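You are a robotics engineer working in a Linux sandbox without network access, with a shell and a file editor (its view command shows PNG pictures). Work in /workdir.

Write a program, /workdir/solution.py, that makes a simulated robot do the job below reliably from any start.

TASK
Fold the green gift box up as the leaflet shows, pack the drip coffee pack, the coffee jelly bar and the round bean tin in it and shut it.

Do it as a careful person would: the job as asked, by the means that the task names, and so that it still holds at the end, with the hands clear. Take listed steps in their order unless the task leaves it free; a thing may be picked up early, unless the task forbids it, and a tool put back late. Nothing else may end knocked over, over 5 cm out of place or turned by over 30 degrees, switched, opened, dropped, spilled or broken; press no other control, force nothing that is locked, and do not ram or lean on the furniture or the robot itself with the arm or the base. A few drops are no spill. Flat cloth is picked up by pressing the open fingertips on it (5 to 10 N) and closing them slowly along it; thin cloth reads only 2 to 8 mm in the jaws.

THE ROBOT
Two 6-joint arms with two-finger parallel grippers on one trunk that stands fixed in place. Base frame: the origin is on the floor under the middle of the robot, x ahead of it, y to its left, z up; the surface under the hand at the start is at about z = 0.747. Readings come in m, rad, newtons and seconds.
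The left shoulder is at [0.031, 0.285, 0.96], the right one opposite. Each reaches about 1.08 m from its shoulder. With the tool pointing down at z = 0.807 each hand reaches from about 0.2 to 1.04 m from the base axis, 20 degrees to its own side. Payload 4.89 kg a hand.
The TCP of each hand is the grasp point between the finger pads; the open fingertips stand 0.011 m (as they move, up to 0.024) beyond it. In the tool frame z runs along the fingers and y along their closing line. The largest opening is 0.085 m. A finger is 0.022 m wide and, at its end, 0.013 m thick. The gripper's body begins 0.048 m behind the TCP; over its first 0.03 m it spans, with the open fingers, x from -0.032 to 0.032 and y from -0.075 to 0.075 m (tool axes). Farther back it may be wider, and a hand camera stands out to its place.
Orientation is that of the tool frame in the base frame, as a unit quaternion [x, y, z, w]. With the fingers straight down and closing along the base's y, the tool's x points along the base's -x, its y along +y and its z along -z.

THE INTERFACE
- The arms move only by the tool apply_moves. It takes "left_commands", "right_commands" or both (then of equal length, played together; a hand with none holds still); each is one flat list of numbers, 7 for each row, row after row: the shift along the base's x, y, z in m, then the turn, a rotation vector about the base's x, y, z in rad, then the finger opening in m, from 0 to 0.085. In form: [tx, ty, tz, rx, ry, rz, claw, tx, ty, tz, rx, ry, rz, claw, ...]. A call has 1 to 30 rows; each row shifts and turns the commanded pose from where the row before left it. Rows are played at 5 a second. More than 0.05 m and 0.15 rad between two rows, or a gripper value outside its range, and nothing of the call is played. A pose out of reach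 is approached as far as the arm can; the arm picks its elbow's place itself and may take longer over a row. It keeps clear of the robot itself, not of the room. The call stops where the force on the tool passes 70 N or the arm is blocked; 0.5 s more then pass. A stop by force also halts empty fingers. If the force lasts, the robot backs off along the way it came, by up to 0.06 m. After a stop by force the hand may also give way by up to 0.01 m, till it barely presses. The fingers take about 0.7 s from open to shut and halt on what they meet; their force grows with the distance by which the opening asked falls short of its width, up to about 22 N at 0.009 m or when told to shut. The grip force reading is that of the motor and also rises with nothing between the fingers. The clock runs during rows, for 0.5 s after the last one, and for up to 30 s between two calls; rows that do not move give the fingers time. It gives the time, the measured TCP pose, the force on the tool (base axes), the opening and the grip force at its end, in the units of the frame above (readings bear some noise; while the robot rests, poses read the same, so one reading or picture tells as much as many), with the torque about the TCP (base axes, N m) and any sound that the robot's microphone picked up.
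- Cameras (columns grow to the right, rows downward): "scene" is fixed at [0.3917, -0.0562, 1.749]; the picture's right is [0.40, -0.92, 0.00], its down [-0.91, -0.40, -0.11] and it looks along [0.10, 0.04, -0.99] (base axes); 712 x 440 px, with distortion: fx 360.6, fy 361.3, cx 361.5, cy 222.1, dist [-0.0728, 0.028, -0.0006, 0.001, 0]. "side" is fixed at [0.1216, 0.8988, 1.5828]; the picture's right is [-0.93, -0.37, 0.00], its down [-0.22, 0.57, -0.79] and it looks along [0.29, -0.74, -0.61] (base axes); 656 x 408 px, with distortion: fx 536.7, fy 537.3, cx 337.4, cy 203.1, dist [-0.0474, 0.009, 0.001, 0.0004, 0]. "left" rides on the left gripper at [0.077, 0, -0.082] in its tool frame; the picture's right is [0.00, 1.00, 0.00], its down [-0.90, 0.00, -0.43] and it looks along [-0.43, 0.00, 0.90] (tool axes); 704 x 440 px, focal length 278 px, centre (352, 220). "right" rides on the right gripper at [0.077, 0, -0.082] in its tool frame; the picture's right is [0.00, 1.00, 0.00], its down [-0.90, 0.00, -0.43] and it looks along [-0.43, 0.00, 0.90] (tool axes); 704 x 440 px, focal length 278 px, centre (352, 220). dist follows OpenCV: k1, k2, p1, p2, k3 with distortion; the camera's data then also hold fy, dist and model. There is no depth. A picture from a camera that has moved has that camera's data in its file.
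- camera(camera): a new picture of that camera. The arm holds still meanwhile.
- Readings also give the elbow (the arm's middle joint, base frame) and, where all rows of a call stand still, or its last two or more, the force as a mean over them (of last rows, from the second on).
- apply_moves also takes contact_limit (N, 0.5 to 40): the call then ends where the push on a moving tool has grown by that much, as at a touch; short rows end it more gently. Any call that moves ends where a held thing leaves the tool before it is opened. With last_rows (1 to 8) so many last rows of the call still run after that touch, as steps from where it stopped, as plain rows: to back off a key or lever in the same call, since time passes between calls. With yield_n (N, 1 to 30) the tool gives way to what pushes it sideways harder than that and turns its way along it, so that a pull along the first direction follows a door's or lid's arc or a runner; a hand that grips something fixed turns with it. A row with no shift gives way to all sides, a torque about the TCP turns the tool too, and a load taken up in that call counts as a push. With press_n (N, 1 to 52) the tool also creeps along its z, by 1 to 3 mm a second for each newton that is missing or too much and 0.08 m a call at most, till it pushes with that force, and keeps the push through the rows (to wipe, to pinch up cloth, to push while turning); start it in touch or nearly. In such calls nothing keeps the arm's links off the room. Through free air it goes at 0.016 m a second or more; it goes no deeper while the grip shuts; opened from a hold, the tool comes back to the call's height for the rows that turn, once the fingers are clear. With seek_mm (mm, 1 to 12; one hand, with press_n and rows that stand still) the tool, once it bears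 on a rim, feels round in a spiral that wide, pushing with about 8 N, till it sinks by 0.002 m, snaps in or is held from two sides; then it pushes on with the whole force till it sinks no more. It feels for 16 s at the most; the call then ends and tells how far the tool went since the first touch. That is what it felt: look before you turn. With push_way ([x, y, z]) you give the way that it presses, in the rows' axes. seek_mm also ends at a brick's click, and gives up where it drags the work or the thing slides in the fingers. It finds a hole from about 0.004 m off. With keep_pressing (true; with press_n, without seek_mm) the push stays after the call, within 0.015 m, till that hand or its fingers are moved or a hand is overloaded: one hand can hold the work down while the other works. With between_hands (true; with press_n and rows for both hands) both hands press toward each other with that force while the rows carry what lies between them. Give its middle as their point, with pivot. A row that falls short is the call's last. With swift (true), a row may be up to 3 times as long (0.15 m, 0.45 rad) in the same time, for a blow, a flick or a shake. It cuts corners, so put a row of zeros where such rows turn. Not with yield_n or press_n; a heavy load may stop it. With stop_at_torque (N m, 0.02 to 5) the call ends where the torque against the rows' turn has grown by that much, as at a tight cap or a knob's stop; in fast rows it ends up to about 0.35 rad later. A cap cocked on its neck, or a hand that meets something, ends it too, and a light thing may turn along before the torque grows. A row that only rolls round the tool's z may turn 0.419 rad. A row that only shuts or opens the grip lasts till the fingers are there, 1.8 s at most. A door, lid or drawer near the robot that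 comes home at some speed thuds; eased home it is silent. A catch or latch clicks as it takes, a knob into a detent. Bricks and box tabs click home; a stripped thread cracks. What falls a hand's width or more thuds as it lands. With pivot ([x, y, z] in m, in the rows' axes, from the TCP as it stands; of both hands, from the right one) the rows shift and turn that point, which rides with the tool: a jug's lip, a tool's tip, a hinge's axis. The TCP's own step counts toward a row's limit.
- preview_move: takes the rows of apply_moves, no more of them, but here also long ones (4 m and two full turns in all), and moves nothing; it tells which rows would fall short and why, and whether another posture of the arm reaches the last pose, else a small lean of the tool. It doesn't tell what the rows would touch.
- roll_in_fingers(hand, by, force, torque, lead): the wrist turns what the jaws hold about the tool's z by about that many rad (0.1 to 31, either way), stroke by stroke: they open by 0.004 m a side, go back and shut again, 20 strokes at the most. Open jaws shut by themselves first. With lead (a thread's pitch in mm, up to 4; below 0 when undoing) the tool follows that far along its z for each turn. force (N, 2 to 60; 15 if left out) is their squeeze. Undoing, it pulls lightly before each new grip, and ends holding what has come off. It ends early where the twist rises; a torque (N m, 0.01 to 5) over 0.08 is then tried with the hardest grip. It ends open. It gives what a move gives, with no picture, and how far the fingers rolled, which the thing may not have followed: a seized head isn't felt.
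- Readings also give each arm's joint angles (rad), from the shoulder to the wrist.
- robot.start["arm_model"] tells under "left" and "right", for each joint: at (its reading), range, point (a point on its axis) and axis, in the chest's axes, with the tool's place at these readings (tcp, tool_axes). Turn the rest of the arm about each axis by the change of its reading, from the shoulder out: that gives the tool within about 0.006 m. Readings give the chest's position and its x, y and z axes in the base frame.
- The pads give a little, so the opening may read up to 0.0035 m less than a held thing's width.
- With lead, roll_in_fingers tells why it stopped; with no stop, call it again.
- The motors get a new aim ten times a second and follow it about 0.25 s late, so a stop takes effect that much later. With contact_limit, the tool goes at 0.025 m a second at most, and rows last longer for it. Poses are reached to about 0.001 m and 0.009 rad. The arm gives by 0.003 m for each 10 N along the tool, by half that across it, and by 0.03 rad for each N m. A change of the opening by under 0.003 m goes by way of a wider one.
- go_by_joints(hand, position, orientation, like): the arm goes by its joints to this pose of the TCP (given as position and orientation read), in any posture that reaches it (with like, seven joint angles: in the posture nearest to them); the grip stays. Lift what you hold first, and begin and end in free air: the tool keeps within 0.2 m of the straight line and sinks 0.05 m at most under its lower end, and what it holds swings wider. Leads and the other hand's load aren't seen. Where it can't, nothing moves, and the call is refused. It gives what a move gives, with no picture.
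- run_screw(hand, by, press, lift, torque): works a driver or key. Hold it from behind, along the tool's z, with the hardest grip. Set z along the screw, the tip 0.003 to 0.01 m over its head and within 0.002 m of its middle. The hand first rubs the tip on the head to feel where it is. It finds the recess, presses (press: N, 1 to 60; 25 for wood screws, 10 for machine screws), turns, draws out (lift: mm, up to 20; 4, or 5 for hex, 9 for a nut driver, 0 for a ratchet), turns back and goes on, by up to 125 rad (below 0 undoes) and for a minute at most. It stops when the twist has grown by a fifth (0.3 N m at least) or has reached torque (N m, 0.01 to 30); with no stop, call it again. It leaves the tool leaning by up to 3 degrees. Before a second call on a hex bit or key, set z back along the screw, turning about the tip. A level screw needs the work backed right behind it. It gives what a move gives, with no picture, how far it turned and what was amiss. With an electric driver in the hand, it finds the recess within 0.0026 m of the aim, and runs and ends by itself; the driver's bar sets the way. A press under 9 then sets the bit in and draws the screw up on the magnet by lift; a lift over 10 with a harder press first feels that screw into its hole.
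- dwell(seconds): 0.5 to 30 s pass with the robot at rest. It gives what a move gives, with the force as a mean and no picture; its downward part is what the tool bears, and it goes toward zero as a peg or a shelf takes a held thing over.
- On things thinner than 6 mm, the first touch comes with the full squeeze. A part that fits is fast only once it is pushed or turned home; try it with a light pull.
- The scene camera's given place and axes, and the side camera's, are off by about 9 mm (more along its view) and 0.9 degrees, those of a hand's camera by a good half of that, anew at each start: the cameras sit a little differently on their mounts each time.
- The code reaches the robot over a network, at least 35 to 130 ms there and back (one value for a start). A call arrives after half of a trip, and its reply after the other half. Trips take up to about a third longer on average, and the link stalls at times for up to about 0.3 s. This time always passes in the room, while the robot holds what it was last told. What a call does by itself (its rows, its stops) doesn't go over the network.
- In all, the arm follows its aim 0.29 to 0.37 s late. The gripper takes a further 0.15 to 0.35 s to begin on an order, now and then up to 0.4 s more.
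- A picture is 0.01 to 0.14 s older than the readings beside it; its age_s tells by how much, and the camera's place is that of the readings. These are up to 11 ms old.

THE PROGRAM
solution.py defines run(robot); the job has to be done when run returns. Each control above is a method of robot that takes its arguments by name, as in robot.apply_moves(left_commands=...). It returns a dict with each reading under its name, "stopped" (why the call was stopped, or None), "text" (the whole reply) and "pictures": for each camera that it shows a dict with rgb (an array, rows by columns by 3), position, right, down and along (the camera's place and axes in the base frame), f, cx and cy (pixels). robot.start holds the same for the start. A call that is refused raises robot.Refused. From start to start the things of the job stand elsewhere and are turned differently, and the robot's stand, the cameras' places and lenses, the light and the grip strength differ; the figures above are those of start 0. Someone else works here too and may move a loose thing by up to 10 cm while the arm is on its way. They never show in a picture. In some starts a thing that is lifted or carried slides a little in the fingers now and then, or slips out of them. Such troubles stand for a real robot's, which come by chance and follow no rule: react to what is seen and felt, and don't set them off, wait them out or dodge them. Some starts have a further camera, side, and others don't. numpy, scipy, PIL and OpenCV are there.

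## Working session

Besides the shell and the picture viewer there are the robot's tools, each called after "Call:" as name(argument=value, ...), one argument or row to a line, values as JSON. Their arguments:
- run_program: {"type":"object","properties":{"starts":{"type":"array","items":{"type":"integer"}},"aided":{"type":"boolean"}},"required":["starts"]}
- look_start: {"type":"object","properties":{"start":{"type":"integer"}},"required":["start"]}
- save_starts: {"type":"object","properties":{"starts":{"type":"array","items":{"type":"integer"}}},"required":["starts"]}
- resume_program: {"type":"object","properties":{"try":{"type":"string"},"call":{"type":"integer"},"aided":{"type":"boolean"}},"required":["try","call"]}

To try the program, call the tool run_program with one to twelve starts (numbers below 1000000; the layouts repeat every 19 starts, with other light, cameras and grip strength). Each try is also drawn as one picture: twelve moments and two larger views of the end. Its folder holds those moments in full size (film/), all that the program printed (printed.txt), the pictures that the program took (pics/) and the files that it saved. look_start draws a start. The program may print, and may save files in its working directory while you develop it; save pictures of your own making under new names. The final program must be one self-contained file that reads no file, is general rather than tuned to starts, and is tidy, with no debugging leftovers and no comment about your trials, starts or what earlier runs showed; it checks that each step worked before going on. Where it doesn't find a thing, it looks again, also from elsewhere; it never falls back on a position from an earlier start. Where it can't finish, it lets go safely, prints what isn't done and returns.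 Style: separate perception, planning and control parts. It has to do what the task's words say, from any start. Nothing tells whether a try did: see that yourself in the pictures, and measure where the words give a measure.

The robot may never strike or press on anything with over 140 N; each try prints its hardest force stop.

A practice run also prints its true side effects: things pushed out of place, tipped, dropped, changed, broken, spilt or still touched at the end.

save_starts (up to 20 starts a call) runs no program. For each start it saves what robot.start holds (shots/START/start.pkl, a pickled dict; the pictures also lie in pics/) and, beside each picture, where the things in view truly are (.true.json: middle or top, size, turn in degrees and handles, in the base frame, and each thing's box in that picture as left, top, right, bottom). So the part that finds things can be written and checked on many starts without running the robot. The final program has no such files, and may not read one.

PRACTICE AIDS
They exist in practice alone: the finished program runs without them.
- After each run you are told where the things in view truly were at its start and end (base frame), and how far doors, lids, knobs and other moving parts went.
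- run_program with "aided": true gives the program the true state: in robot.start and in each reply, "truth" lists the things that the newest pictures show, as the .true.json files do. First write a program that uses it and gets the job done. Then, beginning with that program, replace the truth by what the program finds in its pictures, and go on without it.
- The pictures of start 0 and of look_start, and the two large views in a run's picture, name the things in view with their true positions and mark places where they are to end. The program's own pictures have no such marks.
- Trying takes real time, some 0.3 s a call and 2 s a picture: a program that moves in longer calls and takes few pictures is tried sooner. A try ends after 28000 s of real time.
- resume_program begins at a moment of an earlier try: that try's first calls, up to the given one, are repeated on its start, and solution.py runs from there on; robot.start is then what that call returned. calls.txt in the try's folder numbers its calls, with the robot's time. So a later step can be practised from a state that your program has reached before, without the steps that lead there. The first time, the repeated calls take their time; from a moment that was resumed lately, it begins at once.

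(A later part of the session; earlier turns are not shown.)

```bash
cd /workdir; cat src/50_job.py
```

```text
# ======================================================================================
# The job
# ======================================================================================

PINCHED = 0.0008                        # an opening over this has card between the fingers
LID_PARTS = ("back", "lid", "tuck", "left wing", "right wing")


def strip_parts(hand):
    return tuple(f"{hand} {part}" for part in ("outer", "bridge", "inner"))


def distance(one, other):
    return float(np.hypot(one.x - other.x, one.y - other.y))


def check(condition, trouble):
    if not condition:
        raise Mishap(trouble)


class Job:
    """The steps of the job. Each checks its own result and raises Mishap if it is not there."""

    def __init__(self, robot):
        self.arms, self.eyes = Arms(robot), Eyes(robot)
        self.box = self.layout = None
        self.holder = None              # the hand that pinches the front wall
        self.carrier = None             # the hand that carries a good
        self.load = None                # that good, where it lay
        self.clicks_before = {}         # side -> the clicks heard before its wall was first rolled over

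    def steps(self):
        """What each step is to do, its action, and the folds that it may change."""
        ears = {hand: (f"{hand} front ear", f"{hand} back ear", "back") for hand in HANDS}
        return [
            ("find the blank", self.survey, ()),
            ("move the goods out of the way", self.clear_table, ()),
            ("raise the front wall", self.raise_front, ("front",)),
            ("slide the blank into place", self.place_blank, ("front",)),
            ("fold the front and back walls", self.fold_walls, ("front", "back")),
            *[(f"fold the {hand} ears in", partial(self.fold_ears, hand), ears[hand]) for hand in ("right", "left")],
            *[(f"raise the {hand} wall", partial(self.raise_side, hand), strip_parts(hand)) for hand in HANDS],
            *[(f"roll the {hand} wall over", partial(self.roll_side, hand), strip_parts(hand)) for hand in HANDS],
            ("slide the box into place", self.place_box, ()),
            *[(f"pack the {kind.name}", partial(self.pack, kind), ()) for kind in GOODS],
            ("fold the lid's wings and tuck flap", self.fold_flaps, LID_PARTS),
            ("shut the lid", self.shut_lid, LID_PARTS),
        ]

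    def attempt(self, action, folds, tries=4):
        for _ in range(tries):
            try:
                return action()
            except Mishap as mishap:
                print(f"Trying again: {mishap}.")
                self.withdraw()
                if self.layout is not None:
                    self.look(*folds)
        raise Mishap("it failed at every try")

    # ---- Looking, and getting about

    def park(self, *hands):
        self.arms.move({hand: lookout(self.box, hand) for hand in hands or HANDS})

    def free_hands(self):
        return [hand for hand in HANDS if self.arms.aim[hand].tip[2] > TABLE + 0.22 and hand != self.carrier]

    def expect(self, folds):
        self.box = self.box.changed(folds)

    def look(self, *unsure):
        """Finds the box anew; if the pictures do not settle it, from other places too. Returns the views."""
        views = []
        for elsewhere in (None, (0.16, -0.05, 0.33), (0.3, 0.05, 0.36)):
            if elsewhere and self.free_hands():
                self.arms.move({hand: lookout(self.box, hand, *elsewhere) for hand in self.free_hands()})
            views = self.eyes.views() + views[:3]
            for view in views[:3]:
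                view.keep_to(self.layout.backdrop)
            for far in (False, True):
                box, agreement, doubt = fit_box(views, self.box, unsure, far)
                if agreement > 0.55 and doubt < 0.002:
                    self.box = box
                    return views
        raise Mishap("the box was not seen as it should be")

    def close_in(self, plan):
        """Takes the hands to the poses that `plan` gives for the box, and follows the box if it has been moved."""
        for _ in range(4):
            known = self.box
            self.arms.move(plan(known))
            self.look()
            if distance(known, self.box) < 0.005 and abs(known.yaw - self.box.yaw) < 3:
                self.box = known
                return
            self.arms.move({hand: self.arms.aim[hand].shifted(0.08 * Z) for hand in plan(known)})
        raise Mishap("the box does not stay where it is")

    def withdraw(self):
        """Lets go of everything, a carried good where it came from, and takes both hands up and clear."""
        arms = self.arms
        for hand in HANDS:
            if hand == self.carrier and arms.width(hand) > 0.01:
                back = good_grip(self.load, hand, 0.11, arms.aim[hand].heading)
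                arms.go(hand, [arms.aim[hand].shifted((back.tip - arms.aim[hand].tip) * Z), back, back.shifted(-0.06 * Z)])
                arms.shift(hand, -0.051 * Z, contact_limit=4)
            if arms.aim[hand].tip[2] < TABLE + 0.22:
                if arms.width(hand) > PINCHED:
                    arms.grip(hand, min(WIDE, arms.width(hand) + 0.015))
                arms.lift_off(hand, arms.aim[hand].rot.apply(-0.06 * Z))
                arms.shift(hand, max(0, TABLE + 0.25 - arms.aim[hand].tip[2]) * Z)
        self.holder = self.carrier = None
        if self.box is not None:
            self.park()

    def hold_front(self, hand, wall, **style):
        """Pinches the front wall and brings it to an angle; `style` goes to front_grip."""
        arms = self.arms
        if self.holder != hand:
            self.let_front_go()
            angle, width = max(70, self.box.value("front")), 0.04 if self.box.value("front") > 70 else 0.06
            self.close_in(lambda box: {hand: [front_grip(box, hand, angle, 0, width, height, **style)
                                              for height in (0.16, 0.1)]})
            arms.go(hand, front_grip(self.box, hand, angle, 0, width, **style), speed=0.1)
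            arms.grip(hand, 0.0)
            self.holder = hand
        arms.go(hand, front_grip(self.box, hand, wall, **style), speed=0.1)
        self.check_hold()
        self.expect({"front": wall})
        self.look()

    def check_hold(self):
        check(self.arms.width(self.holder) > PINCHED, "the front wall is not between the fingers")

    def let_front_go(self):
        if self.holder is not None:
            hand, self.holder = self.holder, None
            self.arms.grip(hand, 0.04)
            self.arms.shift(hand, self.arms.aim[hand].rot.apply(-0.07 * Z))
            self.arms.shift(hand, 0.08 * Z)
            self.park(hand)

    # ---- The table

    def survey(self):
        """Finds the blank, and from views of it all round learns the cameras' errors and the free table."""
        blank = find_blank(self.eyes.first_views()) if self.box is None else None
        for place in (Placed(0.6, 0.0), Placed(0.45, 0.15), Placed(0.7, -0.1)):
            if blank is None:
                self.arms.move({hand: lookout(place, hand, 0.3, height=0.33) for hand in HANDS})
                blank = find_blank(self.eyes.views())
        check(blank is not None, "the blank was not seen")
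        self.box, middle, views = blank, Placed(*blank.point(0.05, 0, 0)[:2]), []
        for hand in HANDS:
            for heading in (65, -65):
                self.arms.move({hand: lookout(middle, hand, 0.03, 0, 0.24, heading * SIDE[hand]),
                                OTHER[hand]: lookout(middle, OTHER[hand], 0.33, -0.03, 0.3)}, spin=42)
                views += self.eyes.views(hand, *([OTHER[hand]] if heading > 0 else []))
        self.park()
        views += self.eyes.views(*self.eyes.mounts)
        blank = self.eyes.calibrate(views)
        check(blank is not None, "the views of the blank do not agree")
        self.box, self.layout = blank, Layout(find_table(views, blank), blank)

    def find(self, *kinds):
        """The goods of these kinds, sought from ever other places until all are seen."""
        found = {}
        for elsewhere in (None, (0.42, 0, 0.3), (0.3, 0.15, 0.3), (0.12, -0.1, 0.33)):
            if elsewhere:
                self.arms.move({hand: lookout(self.box, hand, *elsewhere) for hand in self.free_hands()})
            views = self.eyes.views()
            found = {kind: found.get(kind) or find_good(views, kind, self.layout.table) for kind in kinds}
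            if all(found.values()):
                return list(found.values())
        raise Mishap("not seen: " + ", ".join(kind.name for kind, good in found.items() if good is None))

    def pick(self, good):
        """Picks a good up after a last look from close by, and returns the hand that has it."""
        arms, kind = self.arms, good.kind
        hand, height = "left" if good.y > self.box.y else "right", 0.15
        for _ in range(6):
            arms.go(hand, good_grip(good, hand, height, width=WIDE))
            known, good = good, find_good(self.eyes.views(hand), kind, around(good, 0.16))
            check(good is not None, f"the {kind.name} is not where it was")
            if height < 0.1 and distance(known, good) < 0.005:
                break
            if height < 0.1:
                arms.shift(hand, 0.1 * Z)
            height = 0.05 if distance(known, good) < 0.03 and height > 0.1 else 0.15
        else:
            raise Mishap(f"the {kind.name} does not stay where it is")
        heading, width = arms.aim[hand].heading, kind.width + 0.02
        arms.go(hand, good_grip(good, hand, 0.025, heading, width), rest=1)
        touched = arms.go(hand, good_grip(good, hand, 0, heading, width), contact_limit=6)
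        check(not touched, f"the fingers met something beside the {kind.name}")
        arms.grip(hand, 0.0)
        self.check_grip(hand, kind)
        self.carrier, self.load = hand, good
        self.carry(good_grip(good, hand, 0.11, heading))
        return hand

    def check_grip(self, hand, kind):
        check(abs(self.arms.width(hand) - kind.width) < 0.005, f"the {kind.name} is not in the fingers")

    def carry(self, path):
        self.arms.go(self.carrier, path, speed=0.18, carrying=True)
        self.check_grip(self.carrier, self.load.kind)

    def put_down(self, place, slack, level=0.0):
        """Lowers the carried good over a place to a level above the table, opens by `slack` and rises."""
        arms, hand = self.arms, self.carrier
        self.carry([good_grip(place, hand, height) for height in (0.11, 0.075)])
        arms.go(hand, good_grip(place, hand, level - 0.001), contact_limit=4, carrying=True)
        check(arms.measured(hand).tip[2] < good_grip(place, hand, level + 0.005).tip[2],
              f"the {place.kind.name} does not go down")
        self.carrier = None
        arms.grip(hand, place.kind.width + slack)
        arms.go(hand, good_grip(place, hand, 0.04, width=place.kind.width + slack), speed=0.1)
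        arms.go(hand, good_grip(place, hand, 0.12, width=place.kind.width + slack))

    def clear_table(self):
        """Parks the goods that lie where the blank or the fingers will pass."""
        for _ in range(6):
            goods, zone = self.find(*GOODS), self.layout.keep_clear(self.box)
            in_the_way = [good for good in goods if (footprint(good, 0.005) & zone).any()]
            if not in_the_way:
                return
            good = max(in_the_way, key=lambda good: distance(good, self.box))
            place = self.layout.parking_place(good, [other for other in goods if other is not good], zone)
            check(place is not None, f"there is no room for the {good.kind.name}")
            self.pick(good)
            self.put_down(place, 0.02)
            self.park()
            self.look()
        raise Mishap("the goods are still in the way")

    # ---- The front and the back wall

    def raise_front(self):
        """Lifts the flat wall by its edge, then pushes it up from below; the other hand holds the floor."""
        if self.box.value("front") > 40:
            return
        arms = self.arms
        hand = "left" if sin(self.box.yaw) < 0.1 else "right"
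        other, v = OTHER[hand], LIFT_V * SIDE[hand] * (1 if cos(self.box.yaw) > 0 else -1)
        self.close_in(lambda box: {hand: edge_finger(box, v, -0.135, 0.08),
                                   other: floor_hold(box, other, v).shifted(0.08 * Z)})
        for _ in range(5):
            arms.hold_down(other, floor_hold(self.box, other, v), 13)
            if self.box.value("front") >= 13:
                break
            # A first small lift leaves the edge a little above the table, where the finger's face can carry it.
            top, rests_at = (0.02, 3) if self.box.value("front") < 2 else (0.042, 22)
            arms.go(hand, edge_finger(self.box, v, -FRONT_U - 0.005, 0.012))
            arms.go(hand, edge_finger(self.box, v, -FRONT_U - 0.005, -0.004), speed=0.03, rest=1)
            arms.go(hand, edge_ramp(self.box, v, top), speed=0.03)
            arms.wait(4)
            arms.go(hand, edge_finger(self.box, v, -0.135, 0.06))
            arms.lift_off(other, 0.015 * Z)
            self.expect({"front": rests_at, **dict(zip("xy", self.box.point(0.007, 0, 0)))})
            self.look("front")
        else:
            raise Mishap("the front wall's edge did not come up")
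        arms.go(hand, wall_push(self.box, v), speed=0.1)
        arms.wait(3)
        arms.shift(hand, self.box.way(-0.03, 0, 0.06))
        arms.lift_off(other)
        arms.move({side: arms.aim[side].shifted(0.1 * Z) for side in HANDS})
        self.park()
        self.expect({"front": 52})
        self.look("front")
        check(self.box.value("front") > 40, "the front wall did not stay up")

    def place_blank(self):
        """Slides and turns the blank by its front wall to where both hands can work on it."""
        goal = self.layout.folding_place(self.box)
        route = self.layout.route(self.box, goal)
        hand = "left" if np.mean([stop.point(-FLOOR_U, 0, 0)[1] for stop in route]) > goal.y else "right"
        span = route[-1].yaw - route[0].yaw
        roll = min((-90, 90), key=lambda roll: abs(wrap(self.box.yaw - SIDE[hand] * roll) + span / 2))
        self.arms.go(OTHER[hand], lookout(goal, OTHER[hand], 0.33))
        self.hold_front(hand, 90, out=0, roll=roll)
        self.slide(self.layout.route(self.box, goal))
        self.expect({"front": 55})
        self.look("front")
        check(distance(self.box, goal) < 0.02 and abs(self.box.yaw) < 5, "the blank did not arrive")

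    def slide(self, route):
        """Takes the box by its pinched front wall through these places, and lets go."""
        grip = self.arms.aim[self.holder]
        self.arms.go(self.holder, [carried(grip, self.box, stop) for stop in route], speed=0.08, spin=25)
        self.box = replace(self.box, x=route[-1].x, y=route[-1].y, yaw=wrap(route[-1].yaw))
        self.let_front_go()
        self.park()

    def fold_walls(self):
        """Sets both creases by folding them far past upright and waiting, since the card springs back. The back
        crease is folded by carrying the floor over it while the lid is held flat."""
        arms, hand, other = self.arms, "right", "left"
        self.hold_front(hand, 90)
        if self.box.value("back") < 50:
            arms.go(other, lid_hold(self.box, other).shifted(0.13 * Z))
            arms.hold_down(other, lid_hold(self.box, other), 15)
            flip = floor_flip(self.box, hand)
            arms.go(hand, flip, speed=0.15)
            arms.wait(9)
            arms.go(hand, flip[:6:-1], speed=0.15)
            arms.lift_off(other)
            arms.shift(other, vec(0, 0.15, 0.12))
            self.park(other)
            arms.go(hand, flip[6::-1], speed=0.15)
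            self.check_hold()
            self.expect({"back": 60})
            self.look("back")
        overfold = [front_grip(self.box, hand, wall) for wall in (90, 105, 120, 136.5)]
        arms.go(hand, overfold, speed=0.1)
        arms.wait(9)
        arms.go(hand, overfold[::-1], speed=0.1)
        self.let_front_go()
        self.expect({"front": 80})
        self.look("front", "back")
        check(self.box.value("front") > 70 and self.box.value("back") > 48, "the walls did not stay up")

    # ---- The side walls

    def fold_ears(self, hand):
        arms, s = self.arms, SIDE[hand]
        self.hold_front(OTHER[hand], 80)
        ears = {wall: f"{hand} {wall} ear" for wall in ("front", "back")}
        arms.go(hand, self.box.hand((-0.05, s * 0.22, 0.2), DOWN))
        for wall, ear in ears.items():
            if self.box.value(ear) < 65:
                sweep, way = ear_sweep(self.box, hand, wall), self.box.way
                arms.go(hand, [sweep[0].shifted(way(0, s * 0.07, 0.09)), sweep[0].shifted(way(0, s * 0.045, 0.015)),
                               sweep[0]])
                arms.go(hand, sweep[1:], speed=0.1)
                arms.wait(7)
                arms.go(hand, [sweep[-2], sweep[-3], sweep[-3].shifted(way(0, s * 0.02, 0.005)),
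                               sweep[-3].shifted(way(-0.02, s * 0.06, 0.07))])
                self.expect({ear: 80})
        arms.shift(hand, 0.08 * Z)
        self.park(hand)
        self.look(*ears.values(), "back")
        check(all(self.box.value(ear) >= 65 for ear in ears.values()), f"the {hand} ears did not stay in")

    def raise_side(self, hand):
        """Tips the box a little to get a finger under the side strip, and folds that upright."""
        arms, other, s = self.arms, OTHER[hand], SIDE[hand]
        self.hold_front(other, 80)
        box, level = self.box, arms.aim[other]

        def arc(*stops):
            return [strip_finger(box, hand, *stop) for stop in stops]

        arms.go(hand, arc((0.2, 35), (0.16, 7)))
        arms.go(other, level.turned(turn(box.way(1, 0, 0), s * 8), box.point(0, -s * FLOOR_V, 0)), speed=0.1)
        arms.go(hand, arc((0.14, 8), (0.12, 10)), speed=0.1)
        arms.go(other, level, speed=0.1)
        arms.go(hand, arc((0.10, 14), (0.085, 20), (0.078, 28), (0.072, 42, 42), (0.055, 60, 40), (0.047, 75, 35),
                          (0.047, 91, 30)), speed=0.1)
        arms.wait(5)
        arms.go(hand, arc((0.047, 70, 35), (0.06, 45, 42), (0.14, 20, 42), (0.2, 35)))
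        self.park(hand)
        self.expect({f"{hand} outer": 49, f"{hand} bridge": 8})
        self.look(f"{hand} outer")
        check(self.box.value(f"{hand} outer") > 35, f"the {hand} wall did not stay up")

    def square_walls(self, hand):
        """With the front wall pinched upright, draws the back wall upright by its ear and keeps both ears down."""
        arms, box = self.arms, self.box
        arms.go(hand, [box.hand((-0.02, SIDE[hand] * 0.17, 0.22), DOWN, 0.068),
                       *[ear_press(box, hand, u, z) for u, z in ((0, 0.2), (0.02, 0.1), (0.033, 0.078))]])
        arms.go(hand, ear_press(box, hand, 0.033, 0.069), speed=0.05)
        arms.press(hand, 4)
        for _ in range(3):
            arms.shift(hand, box.way(-0.012, 0, 0), speed=0.02, rest=3, press_n=5, push_way=[0, 0, -1])
        arms.press(hand, 12, keep=True, rest=8)
        pressed_to = arms.measured(hand).tip[2] - ear_press(box, hand, 0, EAR_TOP).tip[2]
        check(-0.006 < pressed_to < 0.003, f"the {hand} ears are not held down")
        self.expect({"back": 86})

    def roll_side(self, hand):
        """Rolls a side strip over the ears and presses its tabs home. The ears pass under it only while the front
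        and the back wall stand upright, which the other hand sees to until one side is locked."""
        arms, other = self.arms, OTHER[hand]
        locked = self.box.value(f"{other} inner") > 70
        self.hold_front("left" if locked else hand, 89)
        if not locked:
            self.square_walls(other)
            self.let_front_go()
        clicks, box = self.clicks_before.setdefault(hand, arms.clicks), self.box

        def path(*stops):
            return [roll_finger(box, hand, *stop) for stop in stops]

        arms.go(hand, path((0.24, 0.14), (0.205, 0.085)))
        arms.go(hand, path((0.18, 0.085), (0.145, 0.105), (0.11, 0.115), (0.085, 0.112), (0.065, 0.098), (0.055, 0.08),
                           (0.055, 0.06)), speed=0.08)
        arms.go(hand, path((0.058, 0.045, 0.036), (0.064, 0.03, 0.029)), speed=0.05)
        for stop in path((0.072, 0.018, 0.02), (0.080, 0.014, 0.012), (0.084, 0.014, 0.008), (0.0865, 0.014, 0.003)):
            arms.go(hand, stop, speed=0.03, rest=3)
        check(arms.width(hand) < 0.011, f"the {hand} inner wall did not come flat")
        arms.go(hand, path((0.074, 0.014, 0.03)), rest=2)
        arms.go(hand, path((0.074, 0.09, 0.03), (0.09, 0.11, 0.03)))
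        arms.go(hand, rim_press(box, hand, 0.09), rest=2)
        arms.go(hand, rim_press(box, hand, 0.072), speed=0.05)
        for force in (8, 16, 25):
            if force == 8 or arms.clicks < clicks + 2:
                arms.press(hand, force)
        arms.lift_off(hand)
        if not locked:
            arms.lift_off(other, 0.05 * Z)
            arms.shift(other, box.way(-0.03, SIDE[other] * 0.03, 0.06))
        self.let_front_go()
        self.park()
        self.expect(dict.fromkeys((*strip_parts(hand), f"{hand} front ear", f"{hand} back ear"), 90))
        check(arms.clicks >= clicks + 2, f"the {hand} tabs did not click home")
        self.look("back")

    def place_box(self):
        goal = self.layout.packing_place(self.box)
        if distance(self.box, goal) > 0.02 or abs(self.box.yaw) > 10:
            self.hold_front("left", 89)
            self.slide([goal])
            self.look()

    # ---- Packing and shutting

    def pack(self, kind):
        """Sets a good down in the box where the fingers have room, and slides it to its place."""
        hand, v, (start, end) = "left", 0.0, SLOTS[kind]
        for _ in range(5):
            good = self.find_inside(kind, hand, v)
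            if good is None:
                hand, v = self.bring(kind), start
            elif not is_in_place(good, self.box):
                self.push(good, hand)
                v = end
            else:
                return self.park(hand)
        raise Mishap(f"the {kind.name} is not in its place")

    def find_inside(self, kind, hand, v):
        """The good of this kind in the box, or None."""
        self.arms.go(hand, over_box(self.box, v), rest=1)
        views = [view for view in self.look() if view.name == hand]
        good = find_good(views, kind, around(self.box, FLOOR_V), 0.12)
        return good if good is not None and is_in_box(good, self.box) else None

    def bring(self, kind):
        """Takes a good from the table into the box, and returns the hand that did it."""
        self.park()
        hand = self.pick(*self.find(kind))
        self.carry(good_grip(in_box(self.box, kind, SIDE[hand] * 0.22), hand, 0.11).shifted(-0.02 * U))
        self.look()
        self.put_down(in_box(self.box, kind, SLOTS[kind][0]), 0.005, BETWEEN if kind is TIN else 2 * HALF_CARD)
        return hand

    def push(self, good, hand):
        arms, kind, end = self.arms, good.kind, SLOTS[good.kind][1]
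        pusher, behind = partial(good_pusher, self.box, kind), -0.004 * np.sign(end)
        start = self.box.local(good.centre)[1] + behind
        arms.go(hand, [pusher(start, 0.08), pusher(start, 0.015)], speed=0.15, rest=1)
        check(not arms.go(hand, pusher(start), contact_limit=5), f"the finger met something beside the {kind.name}")
        arms.go(hand, [pusher(end), pusher(end), pusher(end + behind), pusher(end + behind, 0.02)], speed=0.04)
        arms.go(hand, pusher(end + behind, 0.11))

    def fold_flaps(self):
        if self.box.value("tuck") < 45:
            self.fold_wings()
        else:
            self.clamp_lid()
        self.fold_tuck()

    def fold_wings(self):
        """Folds both wings in and leads them between the side walls, where they stay. Ends with the lid clamped."""
        arms = self.arms
        wings = {hand: self.box.value(f"{hand} wing") for hand in HANDS}
        wings = {hand: 93 if wing > FOLDED else wing for hand, wing in wings.items()}
        self.close_in(lambda box: {hand: [box.hand((0, SIDE[hand] * 0.22, 0.25), DOWN, 0.04),
                                          *[wing_fork(box, hand, wings[hand], 0.04, 0.05, aside) for aside in (0.06, 0)]]
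                                   for hand in HANDS})
        box = self.box

        def both(stops, **how):
            arms.move({hand: [wing_fork(state, hand, wings[hand] if wing is None else wing, width)
                              for state, wing, width in stops] for hand in HANDS}, **how)

        def leave(hand):
            fork = partial(wing_fork, with_lid(box, AJAR - 1), hand, 93, 0.03)
            arms.go(hand, fork(aside=0.001), rest=2)
            arms.go(hand, fork(aside=0.008), speed=0.05)
            arms.go(hand, [fork(0.04, 0.008), fork(0.055, 0.09)], speed=0.12)

        both([(box, None, 0.04)], speed=0.1)
        if lid_angle(box) > 15 and min(wings.values()) < FOLDED:
            both([(box, None, 0.0)], rest=3)
            both([(with_lid(box, shut), None, 0.0) for shut in np.linspace(lid_angle(box), 0, 6)], speed=0.08)
            box = with_lid(box, 0)
        both([(box, None, 0.005)], rest=3)
        both([(box, wing, 0.005) for wing in (20, 40, 60, 80, 100, 94) if wing > min(wings.values())], speed=0.1, spin=34)
        both([(box, 94, 0.0)], rest=3)
        check(all(arms.width(hand) > PINCHED for hand in HANDS), "a wing is not between the fingers")
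        if lid_angle(box) < 40:
            both([(with_lid(box, shut), 93, 0.0) for shut in np.linspace(lid_angle(box), 59, 7)[1:]], speed=0.08)
            arms.wait(8)
            box = with_lid(box, 59)
        both([(with_lid(box, shut), 93, 0.0) for shut in np.linspace(lid_angle(box), AJAR - 1, 4)[1:]], speed=0.08)
        leave("left")
        self.box = with_lid(box, AJAR, **{"left wing": 87, "right wing": 93})
        self.look()
        self.box = with_lid(self.box, AJAR)
        self.clamp_lid()
        leave("right")
        self.expect({"right wing": 87})
        self.look("right wing")
        check(self.box.value("right wing") > FOLDED, "the right wing is outside its wall")

    def clamp_lid(self):
        """The left hand holds the lid still, leaving room for the tuck flap's swing."""
        arms, clamp = self.arms, partial(lid_clamp, self.box, "left")
        arms.go("left", [clamp(0.13), clamp(0.06)])
        arms.go("left", clamp(0), speed=0.06)
        arms.grip("left", WING_DEPTH - 0.008)
        self.check_clamp()

    def check_clamp(self):
        check(self.arms.width("left") > WING_DEPTH - 0.006, "the lid and its left wing are not between the fingers")

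    def fold_tuck(self):
        """Folds the tuck flap far enough to set its crease. The finger stays on it when the lid is let go."""
        arms, box, start = self.arms, with_lid(self.box, AJAR), self.box.value("tuck")
        arms.go("right", [tuck_finger(box, "right", start, gap=0.04).shifted(box.way(0, -0.13, 0.02)),
                          tuck_finger(box, "right", start, gap=0.03)])
        arms.go("right", [tuck_finger(box, "right", tuck, back=25 if tuck > 100 else 20)
                          for tuck in (start, 10, 30, 50, 70, 90, 110, 125, 135) if tuck >= start], speed=0.08)
        arms.wait(7)
        arms.go("right", [tuck_finger(box, "right", tuck, 0.037) for tuck in (115, 95)], speed=0.08)
        self.check_clamp()
        arms.grip("left", 0.072)
        arms.shift("left", arms.aim["left"].rot.apply(-0.12 * Z), speed=0.1)
        self.park("left")
        self.box = with_lid(box, 37, tuck=97)
        self.look()

    def shut_lid(self):
        """Leads the tuck flap's edge in behind the front wall, and presses the lid down."""
        arms, hand, box = self.arms, "right", self.box
        arms.go(hand, [lid_corner(with_lid(box, shut), hand, tuck) for shut, tuck in (
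            (40, 107), (46, 116), (52, 121), (58, 119), (64, 113), (68, 106))], speed=0.04, spin=15, rest=2)
        arms.grip(hand, 0.06)
        arms.shift(hand, 0.06 * Z)
        arms.go(hand, lid_press(box, hand, 0.13), rest=2)
        arms.go(hand, lid_press(box, hand, 0.069), speed=0.04)
        arms.wait(8)
        arms.shift(hand, 0.05 * Z)
        self.park()
        arms.wait(3)
        self.box = with_lid(box, 90, **dict.fromkeys(LID_PARTS[2:], 88))
        self.look("lid", "tuck", "left wing", "right wing")
        check(lid_angle(self.box) > 84 and all(self.box.value(name) > FOLDED for name in LID_PARTS[2:]),
              "the lid is not shut with its flaps inside")
```

```bash
cd /workdir; cat src/20_vision.py
```

```text
# ======================================================================================
# Perception
# ======================================================================================

CELL = 0.005
GRID_X, GRID_Y = np.meshgrid(np.arange(0.1, 1.3, CELL), np.arange(-0.8, 0.9, CELL), indexing="ij")
MOUNT_SPREAD = {True: vec(*[0.008] * 3, *[0.004] * 3), False: vec(*[0.014] * 3, *[0.008] * 3)}


def sort_colours(rgb):
    """Colour name -> which pixels have it. Ratios of the channels are used, so shade does no harm."""
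    red, green, blue = np.moveaxis(cv2.GaussianBlur(rgb.astype(np.float32), (0, 0), 0.7) + 4, 2, 0)
    greenish, warm = np.log(green / red), np.log(green / blue)
    dark = (np.abs(greenish) < 0.15) & (np.abs(warm) < 0.35) & (green < 100)
    dark = cv2.morphologyEx(dark.astype(np.uint8), cv2.MORPH_CLOSE, np.ones((7, 7))) > 0
    return {
        "card": (greenish > 0.17) & (warm > 0.08) & (green > 24),
        "wood": (greenish < -0.06) & (greenish > -0.55) & (warm > 0.19) & (warm < 0.68) & (red > 45) & ~dark,
        "red": (greenish < np.where(warm < 0.15, -0.35, -0.62)) & (warm < 0.45) & (red > 45),
        "blue": (greenish > 0.2) & (warm < -0.22) & (blue > 60),
        "gold": (greenish > -0.62) & (greenish < 0) & (warm > 0.68) & (red > 60),
        "pale": (np.abs(greenish) < 0.16) & (np.abs(warm) < 0.19) & (green > 85),
        "dark": dark,
    }


class View:
    """One picture without its lens distortion. `mount` is the camera's error: a turn and a shift."""

    def __init__(self, name, picture, mount):
        self.name, self.mount = name, mount
        self.focus = vec(picture["f"], picture.get("fy", picture["f"]))
        self.middle = vec(picture["cx"], picture["cy"])
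        self.eye = np.asarray(picture["position"], float)
        self.axes = np.array([picture["right"], picture["down"], picture["along"]], float)
        rgb = np.ascontiguousarray(picture["rgb"], np.uint8)
        if picture.get("dist") is not None:
            lens = np.column_stack([np.diag([*self.focus, 0])[:, :2], [*self.middle, 1]])
            rgb = cv2.undistort(rgb, lens, np.asarray(picture["dist"], float))
        self.size = rgb.shape[:2]
        self.colours = sort_colours(rgb)
        red, green = rgb[..., 0].astype(np.float32), rgb[..., 1].astype(np.float32)
        self.greenness = (green - red) / (green + red + 8)

    def project(self, points, mount=None):
        """The pixels of these points; those behind the lens land far outside the picture."""
        mount = self.mount if mount is None else mount
        seen = (points - self.eye) @ (cv2.Rodrigues(mount[:3])[0] @ self.axes).T + mount[3:]
        return seen[..., :2] / np.maximum(seen[..., 2:], 0.005) * self.focus + self.middle

    def is_clear_of(self, thing):
        """Whether all of the thing lies in front of the lens."""
        return ((np.vstack(thing.faces()) - self.eye) @ self.axes[2]).min() > 0.03

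    def silhouette(self, thing):
        faces, mask = thing.faces(self.eye), np.zeros(self.size, np.uint8)
        corners = np.round(self.project(np.vstack(faces)) * 16).astype(np.int32)
        for outline in np.split(corners, np.cumsum([len(face) for face in faces])[:-1]):
            cv2.fillPoly(mask, [outline], 1, cv2.LINE_8, 4)
        return mask

    def keep_to(self, table):
        """Forgets the card that has no table behind it: pictures and plants farther off are green too."""
        rows, columns = np.indices(self.size, np.float32)
        rays = np.dstack([(np.dstack([columns, rows]) - self.middle) / self.focus, np.ones(self.size)]) @ self.axes
        spots = self.eye + rays * (TABLE - self.eye[2]) / np.minimum(rays[..., 2:], -0.01)
        self.colours["card"] &= sample(table.astype(np.float32), grid_cells(spots)) > 0.5

    def from_above(self, mask, height=0.0):
        """A mask of this picture laid out on the grid, at a height over the table."""
        pixels = self.project(np.dstack([GRID_X, GRID_Y, np.full_like(GRID_X, TABLE + height)]))
        return sample(mask.astype(np.float32), pixels)


def grid_cells(points):
    """The column and the row of the grid under each point."""
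    return (points[..., 1::-1] - vec(GRID_Y[0, 0], GRID_X[0, 0])) / CELL


def sample(image, pixels):
    return cv2.remap(image, np.clip(pixels, -9, 9999).astype(np.float32), None, cv2.INTER_LINEAR)


class Evidence:
    """Scores a thing's silhouette: its own colours count for it, the background's against it."""

    def __init__(self, views, own, background):
        self.views = views
        self.weights = [sum(view.colours[name].astype(np.float32) for name in own)
                        - sum(view.colours[name].astype(np.float32) for name in background) for view in views]

    def score(self, thing):
        total = 0.0
        for view, weight in zip(self.views, self.weights):
            mask = view.silhouette(thing)
            left, top, wide, high = cv2.boundingRect(mask)
            area = np.s_[top:top + high, left:left + wide]
            total += float((weight[area] * mask[area]).sum())
        return total

    def best(self, things):
        return max(things, key=self.score)

    def climb(self, thing, names, steps):
        """Changes the named values, in steps of so many mm or half degrees, while the score rises."""
        score = self.score(thing)
        for step in steps:
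            for _ in range(12):
                before = score
                for name, sign in itertools.product(names, (1, -1)):
                    change = sign * step * (0.001 if name in "xy" else 0.5 if name == "yaw" else 1.0)
                    trial = thing.changed({name: thing.value(name) + change})
                    trial_score = self.score(trial)
                    if trial_score > score:
                        thing, score = trial, trial_score
                if score == before:
                    break
        return thing


def outline_samples():
    """Points round all panels: for each the two corners that it lies between, and its share of the way."""
    samples, first = [], 0
    for *_, outline in PANELS.values():
        for i in range(len(outline)):
            j = (i + 1) % len(outline)
            count = int(np.linalg.norm(outline[j] - outline[i]) / 0.005)
            samples += [(first + i, first + j, (k + 0.5) / count) for k in range(count)]
        first += len(outline)
    start, end, share = np.array(samples).T
    return start.astype(int), end.astype(int), share[:, None]


OUTLINE = outline_samples()


class Contour:
    """Where the card ends and the table begins in one view, sought within `reach` pixels of a box's outline."""

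    def __init__(self, view, box, reach):
        self.view = view
        start, end, share = OUTLINE
        corners = view.project(np.vstack(box.faces(view.eye)))
        pixels = corners[start] * (1 - share) + corners[end] * share
        along = corners[end] - corners[start]
        normals = along[:, ::-1] * vec(1, -1) / (np.linalg.norm(along, axis=1, keepdims=True) + 1e-9)

        def across(image, offsets):
            return sample(image.astype(np.float32), pixels[:, None] + normals[:, None] * offsets[..., None])

        covered = across(view.silhouette(box), vec(-3, 3)) > 0.5
        normals = normals * np.where(covered[:, 1:], -1, 1)
        offsets = np.arange(-reach - 3.0, reach + 4)
        card, wood = (across(view.colours[name], offsets) > 0.5 for name in ("card", "wood"))
        edge = card[:, :-6] & card[:, 1:-5] & wood[:, 5:-1] & wood[:, 6:]
        nearest = offsets[3:-3][np.argmin(np.where(edge, np.abs(offsets[3:-3]), 99), axis=1)]
        for _ in range(2):
            profile = across(view.greenness, nearest[:, None] + np.linspace(-2.5, 2.5, 11))
            inside = (profile - profile[:, -1:]) / np.maximum(profile[:, :1] - profile[:, -1:], 0.05)
            nearest = nearest + (np.clip(inside, 0, 1).sum(axis=1) - 0.5) * 0.5 - 2.5
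        outer = covered[:, 0] != covered[:, 1]
        self.used = outer & edge.any(axis=1)
        self.expected = int((outer & (card | wood)[:, [reach, reach + 6]].all(axis=1)).sum())
        self.normals = normals[self.used]
        self.pixels = (pixels + normals * nearest[:, None])[self.used]

    def misfit(self, box, mount):
        start, end, share = (part[self.used] for part in OUTLINE)
        corners = np.vstack(box.faces(self.view.eye))
        pixels = self.view.project(corners[start] * (1 - share) + corners[end] * share, mount)
        return ((pixels - self.pixels) * self.normals).sum(axis=1)


def fit_outline(views, box, spreads, reaches, mounts=None):
    """Fits a box's outline to the edges of the card in the views, by robust least squares.

    `spreads` tells which of the box's values may change, and how far they are likely to. The cameras'
    `mounts`, if given, are fitted too, in place. Returns the box, the share of its outline that lies on
    an edge, and how uncertain its place is.
    """
    names, cameras = list(spreads), list(mounts or {})
    spread = np.concatenate([list(spreads.values())] + [MOUNT_SPREAD[name in HANDS] for name in cameras])
    prior = np.concatenate([[box.value(name) for name in names], np.zeros(6 * len(cameras))])
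    state = np.concatenate([prior[:len(names)]] + [mounts[name] for name in cameras])

    def unpack(values):
        return box.changed(dict(zip(names, values))), dict(zip(cameras, values[len(names):].reshape(-1, 6)))

    def misfit(values):
        trial, trial_mounts = unpack(values)
        return np.concatenate([contour.misfit(trial, trial_mounts.get(contour.view.name)) for contour in contours])

    for reach in reaches:
        contours = [Contour(view, unpack(state)[0], reach) for view in views]
        error = misfit(state)
        slopes = np.column_stack([(misfit(state + step) - error) * 1e3 for step in np.diag(spread) * 1e-3])
        step = np.zeros(len(state))
        for _ in range(4):
            weighted = slopes.T / (1 + ((error + slopes @ step) / (0.25 * reach)) ** 2)
            normal = weighted @ slopes + np.eye(len(state))
            step = -np.linalg.solve(normal, weighted @ error + (state - prior) / spread)
        state = state + step * spread
        for name, mount in unpack(state)[1].items():
            mounts[name][:] = mount
    agreement = (np.abs(misfit(state)) < 1.5).sum() / max(sum(contour.expected for contour in contours), 40)
    doubt = np.sqrt(np.diag(np.linalg.inv(normal))) * spread
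    return unpack(state)[0], agreement, float(np.linalg.norm(doubt[:3] * vec(1, 1, 0.002)))


def fit_box(views, box, unsure, far=False):
    """The box fitted near its expected state. The `unsure` folds are tried at all their angles; with `far`
    so is a wide area round it. Returns what fit_outline returns."""
    views = [view for view in views if view.is_clear_of(box)]
    evidence, expected = Evidence(views, ("card",), ("wood",)), box
    if far:
        shifts = np.arange(-0.125, 0.13, 0.025)
        box = evidence.best(replace(box, x=box.x + x, y=box.y + y) for x in shifts for y in shifts)
        box = evidence.best(replace(box, yaw=box.yaw + yaw) for yaw in range(-60, 61, 10))
    for steps in ((8, 4), (4, 2)):
        box = evidence.climb(box, PLACE, steps)
        for name in unsure:
            trials = [box.changed({name: angle}) for angle in (expected.value(name), *range(0, 101, 5))]
            box = max(trials, key=lambda trial: evidence.score(trial) - 5 * abs(trial.value(name) - expected.value(name)))
    spreads = {"x": 0.01, "y": 0.01, "yaw": 3.0}
    spreads.update({name: 5.0 if name in unsure else 2.0 for name in PANELS if name != "floor"})
    return fit_outline(views, box, spreads, (6, 4, 3, 2))


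def stencil(box, half):
    """The box's shape from above on a small grid, with its origin `half` cells from each border."""
    shape = np.zeros((2 * half + 1, 2 * half + 1), np.float32)
    for face in box.faces():
        cv2.fillPoly(shape, [np.round((face - box.centre)[:, 1::-1] / CELL + half).astype(np.int32)], 1.0)
    return shape


def find_blank(views):
    """The flat blank's rough place, by matching its shape to the card seen from above; or None."""
    card = np.sum([view.from_above(view.colours["card"]) for view in views], axis=0)
    wood = np.sum([view.from_above(view.colours["wood"]) for view in views], axis=0)
    half = int(0.3 / CELL)
    votes = np.pad((card - wood) / np.maximum(card + wood, 1), half)
    best, blank = 0.55, None
    for yaw in range(-180, 180, 4):
        shape = stencil(Box(yaw=yaw), half)
        match = cv2.matchTemplate(votes, shape, cv2.TM_CCORR) / shape.sum()
        cell = np.unravel_index(np.argmax(match), match.shape)
        if match[cell] > best:
            best, blank = match[cell], Box(GRID_X[cell], GRID_Y[cell], yaw)
    return blank


def around(place, radius):
    """The cells of the grid within a radius of a place."""
    return np.hypot(GRID_X - place.x, GRID_Y - place.y) < radius


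def disc(radius):
    cells = 2 * int(round(radius / CELL)) + 1
    return cv2.getStructuringElement(cv2.MORPH_ELLIPSE, (cells, cells))


def local_share(layer, radius):
    return cv2.filter2D(layer, -1, disc(radius) / disc(radius).sum())


def fit_good(views, guess):
    """The good fitted near a guess, and how well its colours and its outline match there (0 to 1)."""
    kind = guess.kind
    evidence = Evidence(views, {kind.mark, kind.body}, ("wood", "card"))
    good = guess
    for steps in ((8,), (8, 4, 2, 1, 0.5)):
        if not kind.is_round:
            good = evidence.best(replace(good, yaw=yaw) for yaw in (good.yaw, *range(-90, 90, 15)))
        good = evidence.climb(good, PLACE[:2] if kind.is_round else PLACE, steps)
    quality = 0.0
    for view in views:
        mask = view.silhouette(good)
        ring = cv2.dilate(mask, np.ones((11, 11))) > cv2.dilate(mask, np.ones((5, 5)))
        if mask.sum() > 80:
            inside, table = mask > 0, view.colours["wood"] | view.colours["card"]
            marked = min(1.0, view.colours[kind.mark][inside].mean() / 0.06)
            coloured = min(1.0, (view.colours[kind.mark] | view.colours[kind.body])[inside].mean() / 0.5)
            quality = max(quality, marked * coloured * (1 - table[inside].mean()) ** 2 * table[ring].mean())
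    return good, quality


def find_good(views, kind, region, least=0.35):
    """The good of this kind within a region of the grid, or None if nothing there has the `least` quality."""
    likely = np.zeros_like(GRID_X, np.float32)
    for view in views:
        mark, body, table = (view.from_above(mask, kind.height) for mask in (
            view.colours[kind.mark], view.colours[kind.mark] | view.colours[kind.body],
            view.colours["wood"] | view.colours["card"]))
        likely += np.minimum(local_share(mark, 0.035), 0.05) * local_share(body, 0.02) * local_share(table, 0.08)
    likely, found = likely * region, []
    while len(found) < 3 and likely.max() > 0.003:
        cell = np.unravel_index(np.argmax(likely), likely.shape)
        found.append(fit_good(views, Good(GRID_X[cell], GRID_Y[cell], 0.0, kind)))
        likely[around(Placed(GRID_X[cell], GRID_Y[cell]), 0.07)] = 0
    good, quality = max(found, key=lambda pair: pair[1], default=(None, 0.0))
    return good if quality > least else None


def find_table(views, blank):
    """The cells of the grid that are table top, bare or with small things on it, round the blank."""
    bare = np.any([view.from_above(view.colours["wood"]) > 0.5 for view in views], axis=0).astype(np.uint8)
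    bare = cv2.morphologyEx(bare, cv2.MORPH_OPEN, disc(0.015))
    front = np.percentile([GRID_X[:, 0][row > 0].min() for row in (bare * around(blank, 0.3)).T if row.any()], 15)
    covered = footprint(blank, 0.01) & (GRID_X >= front)
    top = cv2.morphologyEx(bare | covered, cv2.MORPH_CLOSE, disc(0.045))
    _, labels = cv2.connectedComponents(top)
    return labels == np.bincount(labels[covered]).argmax()


def footprint(thing, margin):
    """The cells of the grid under a thing or within a margin of it."""
    mask = np.zeros(GRID_X.shape, np.uint8)
    for face in thing.faces():
        cv2.fillPoly(mask, [np.round(grid_cells(face)).astype(np.int32)], 1)
    return cv2.dilate(mask, disc(margin)) > 0


class Eyes:
    """The cameras, and what has been learnt of how they sit on their mounts."""

    def __init__(self, robot):
        self.robot = robot
        self.mounts = {name: np.zeros(6) for name in robot.start["pictures"]}

    def first_views(self):
        return [View(name, picture, self.mounts[name]) for name, picture in self.robot.start["pictures"].items()]

    def views(self, *cameras):
        return [View(name, self.robot.camera(camera=name)["pictures"][name], self.mounts[name])
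                for name in cameras or ("scene", *HANDS)]

    def calibrate(self, views):
        """Fits the mounts and the flat blank together. Returns the blank, or None if they do not agree."""
        blank = find_blank(views)
        if blank is None:
            return None
        for mount in self.mounts.values():
            mount[:] = 0
        spreads = {"x": 0.03, "y": 0.03, "yaw": 5.0}
        blank, agreement, _ = fit_outline(views, blank, spreads, (14, 10, 8, 5, 3, 2, 2), self.mounts)
        return blank if agreement > 0.85 else None
```

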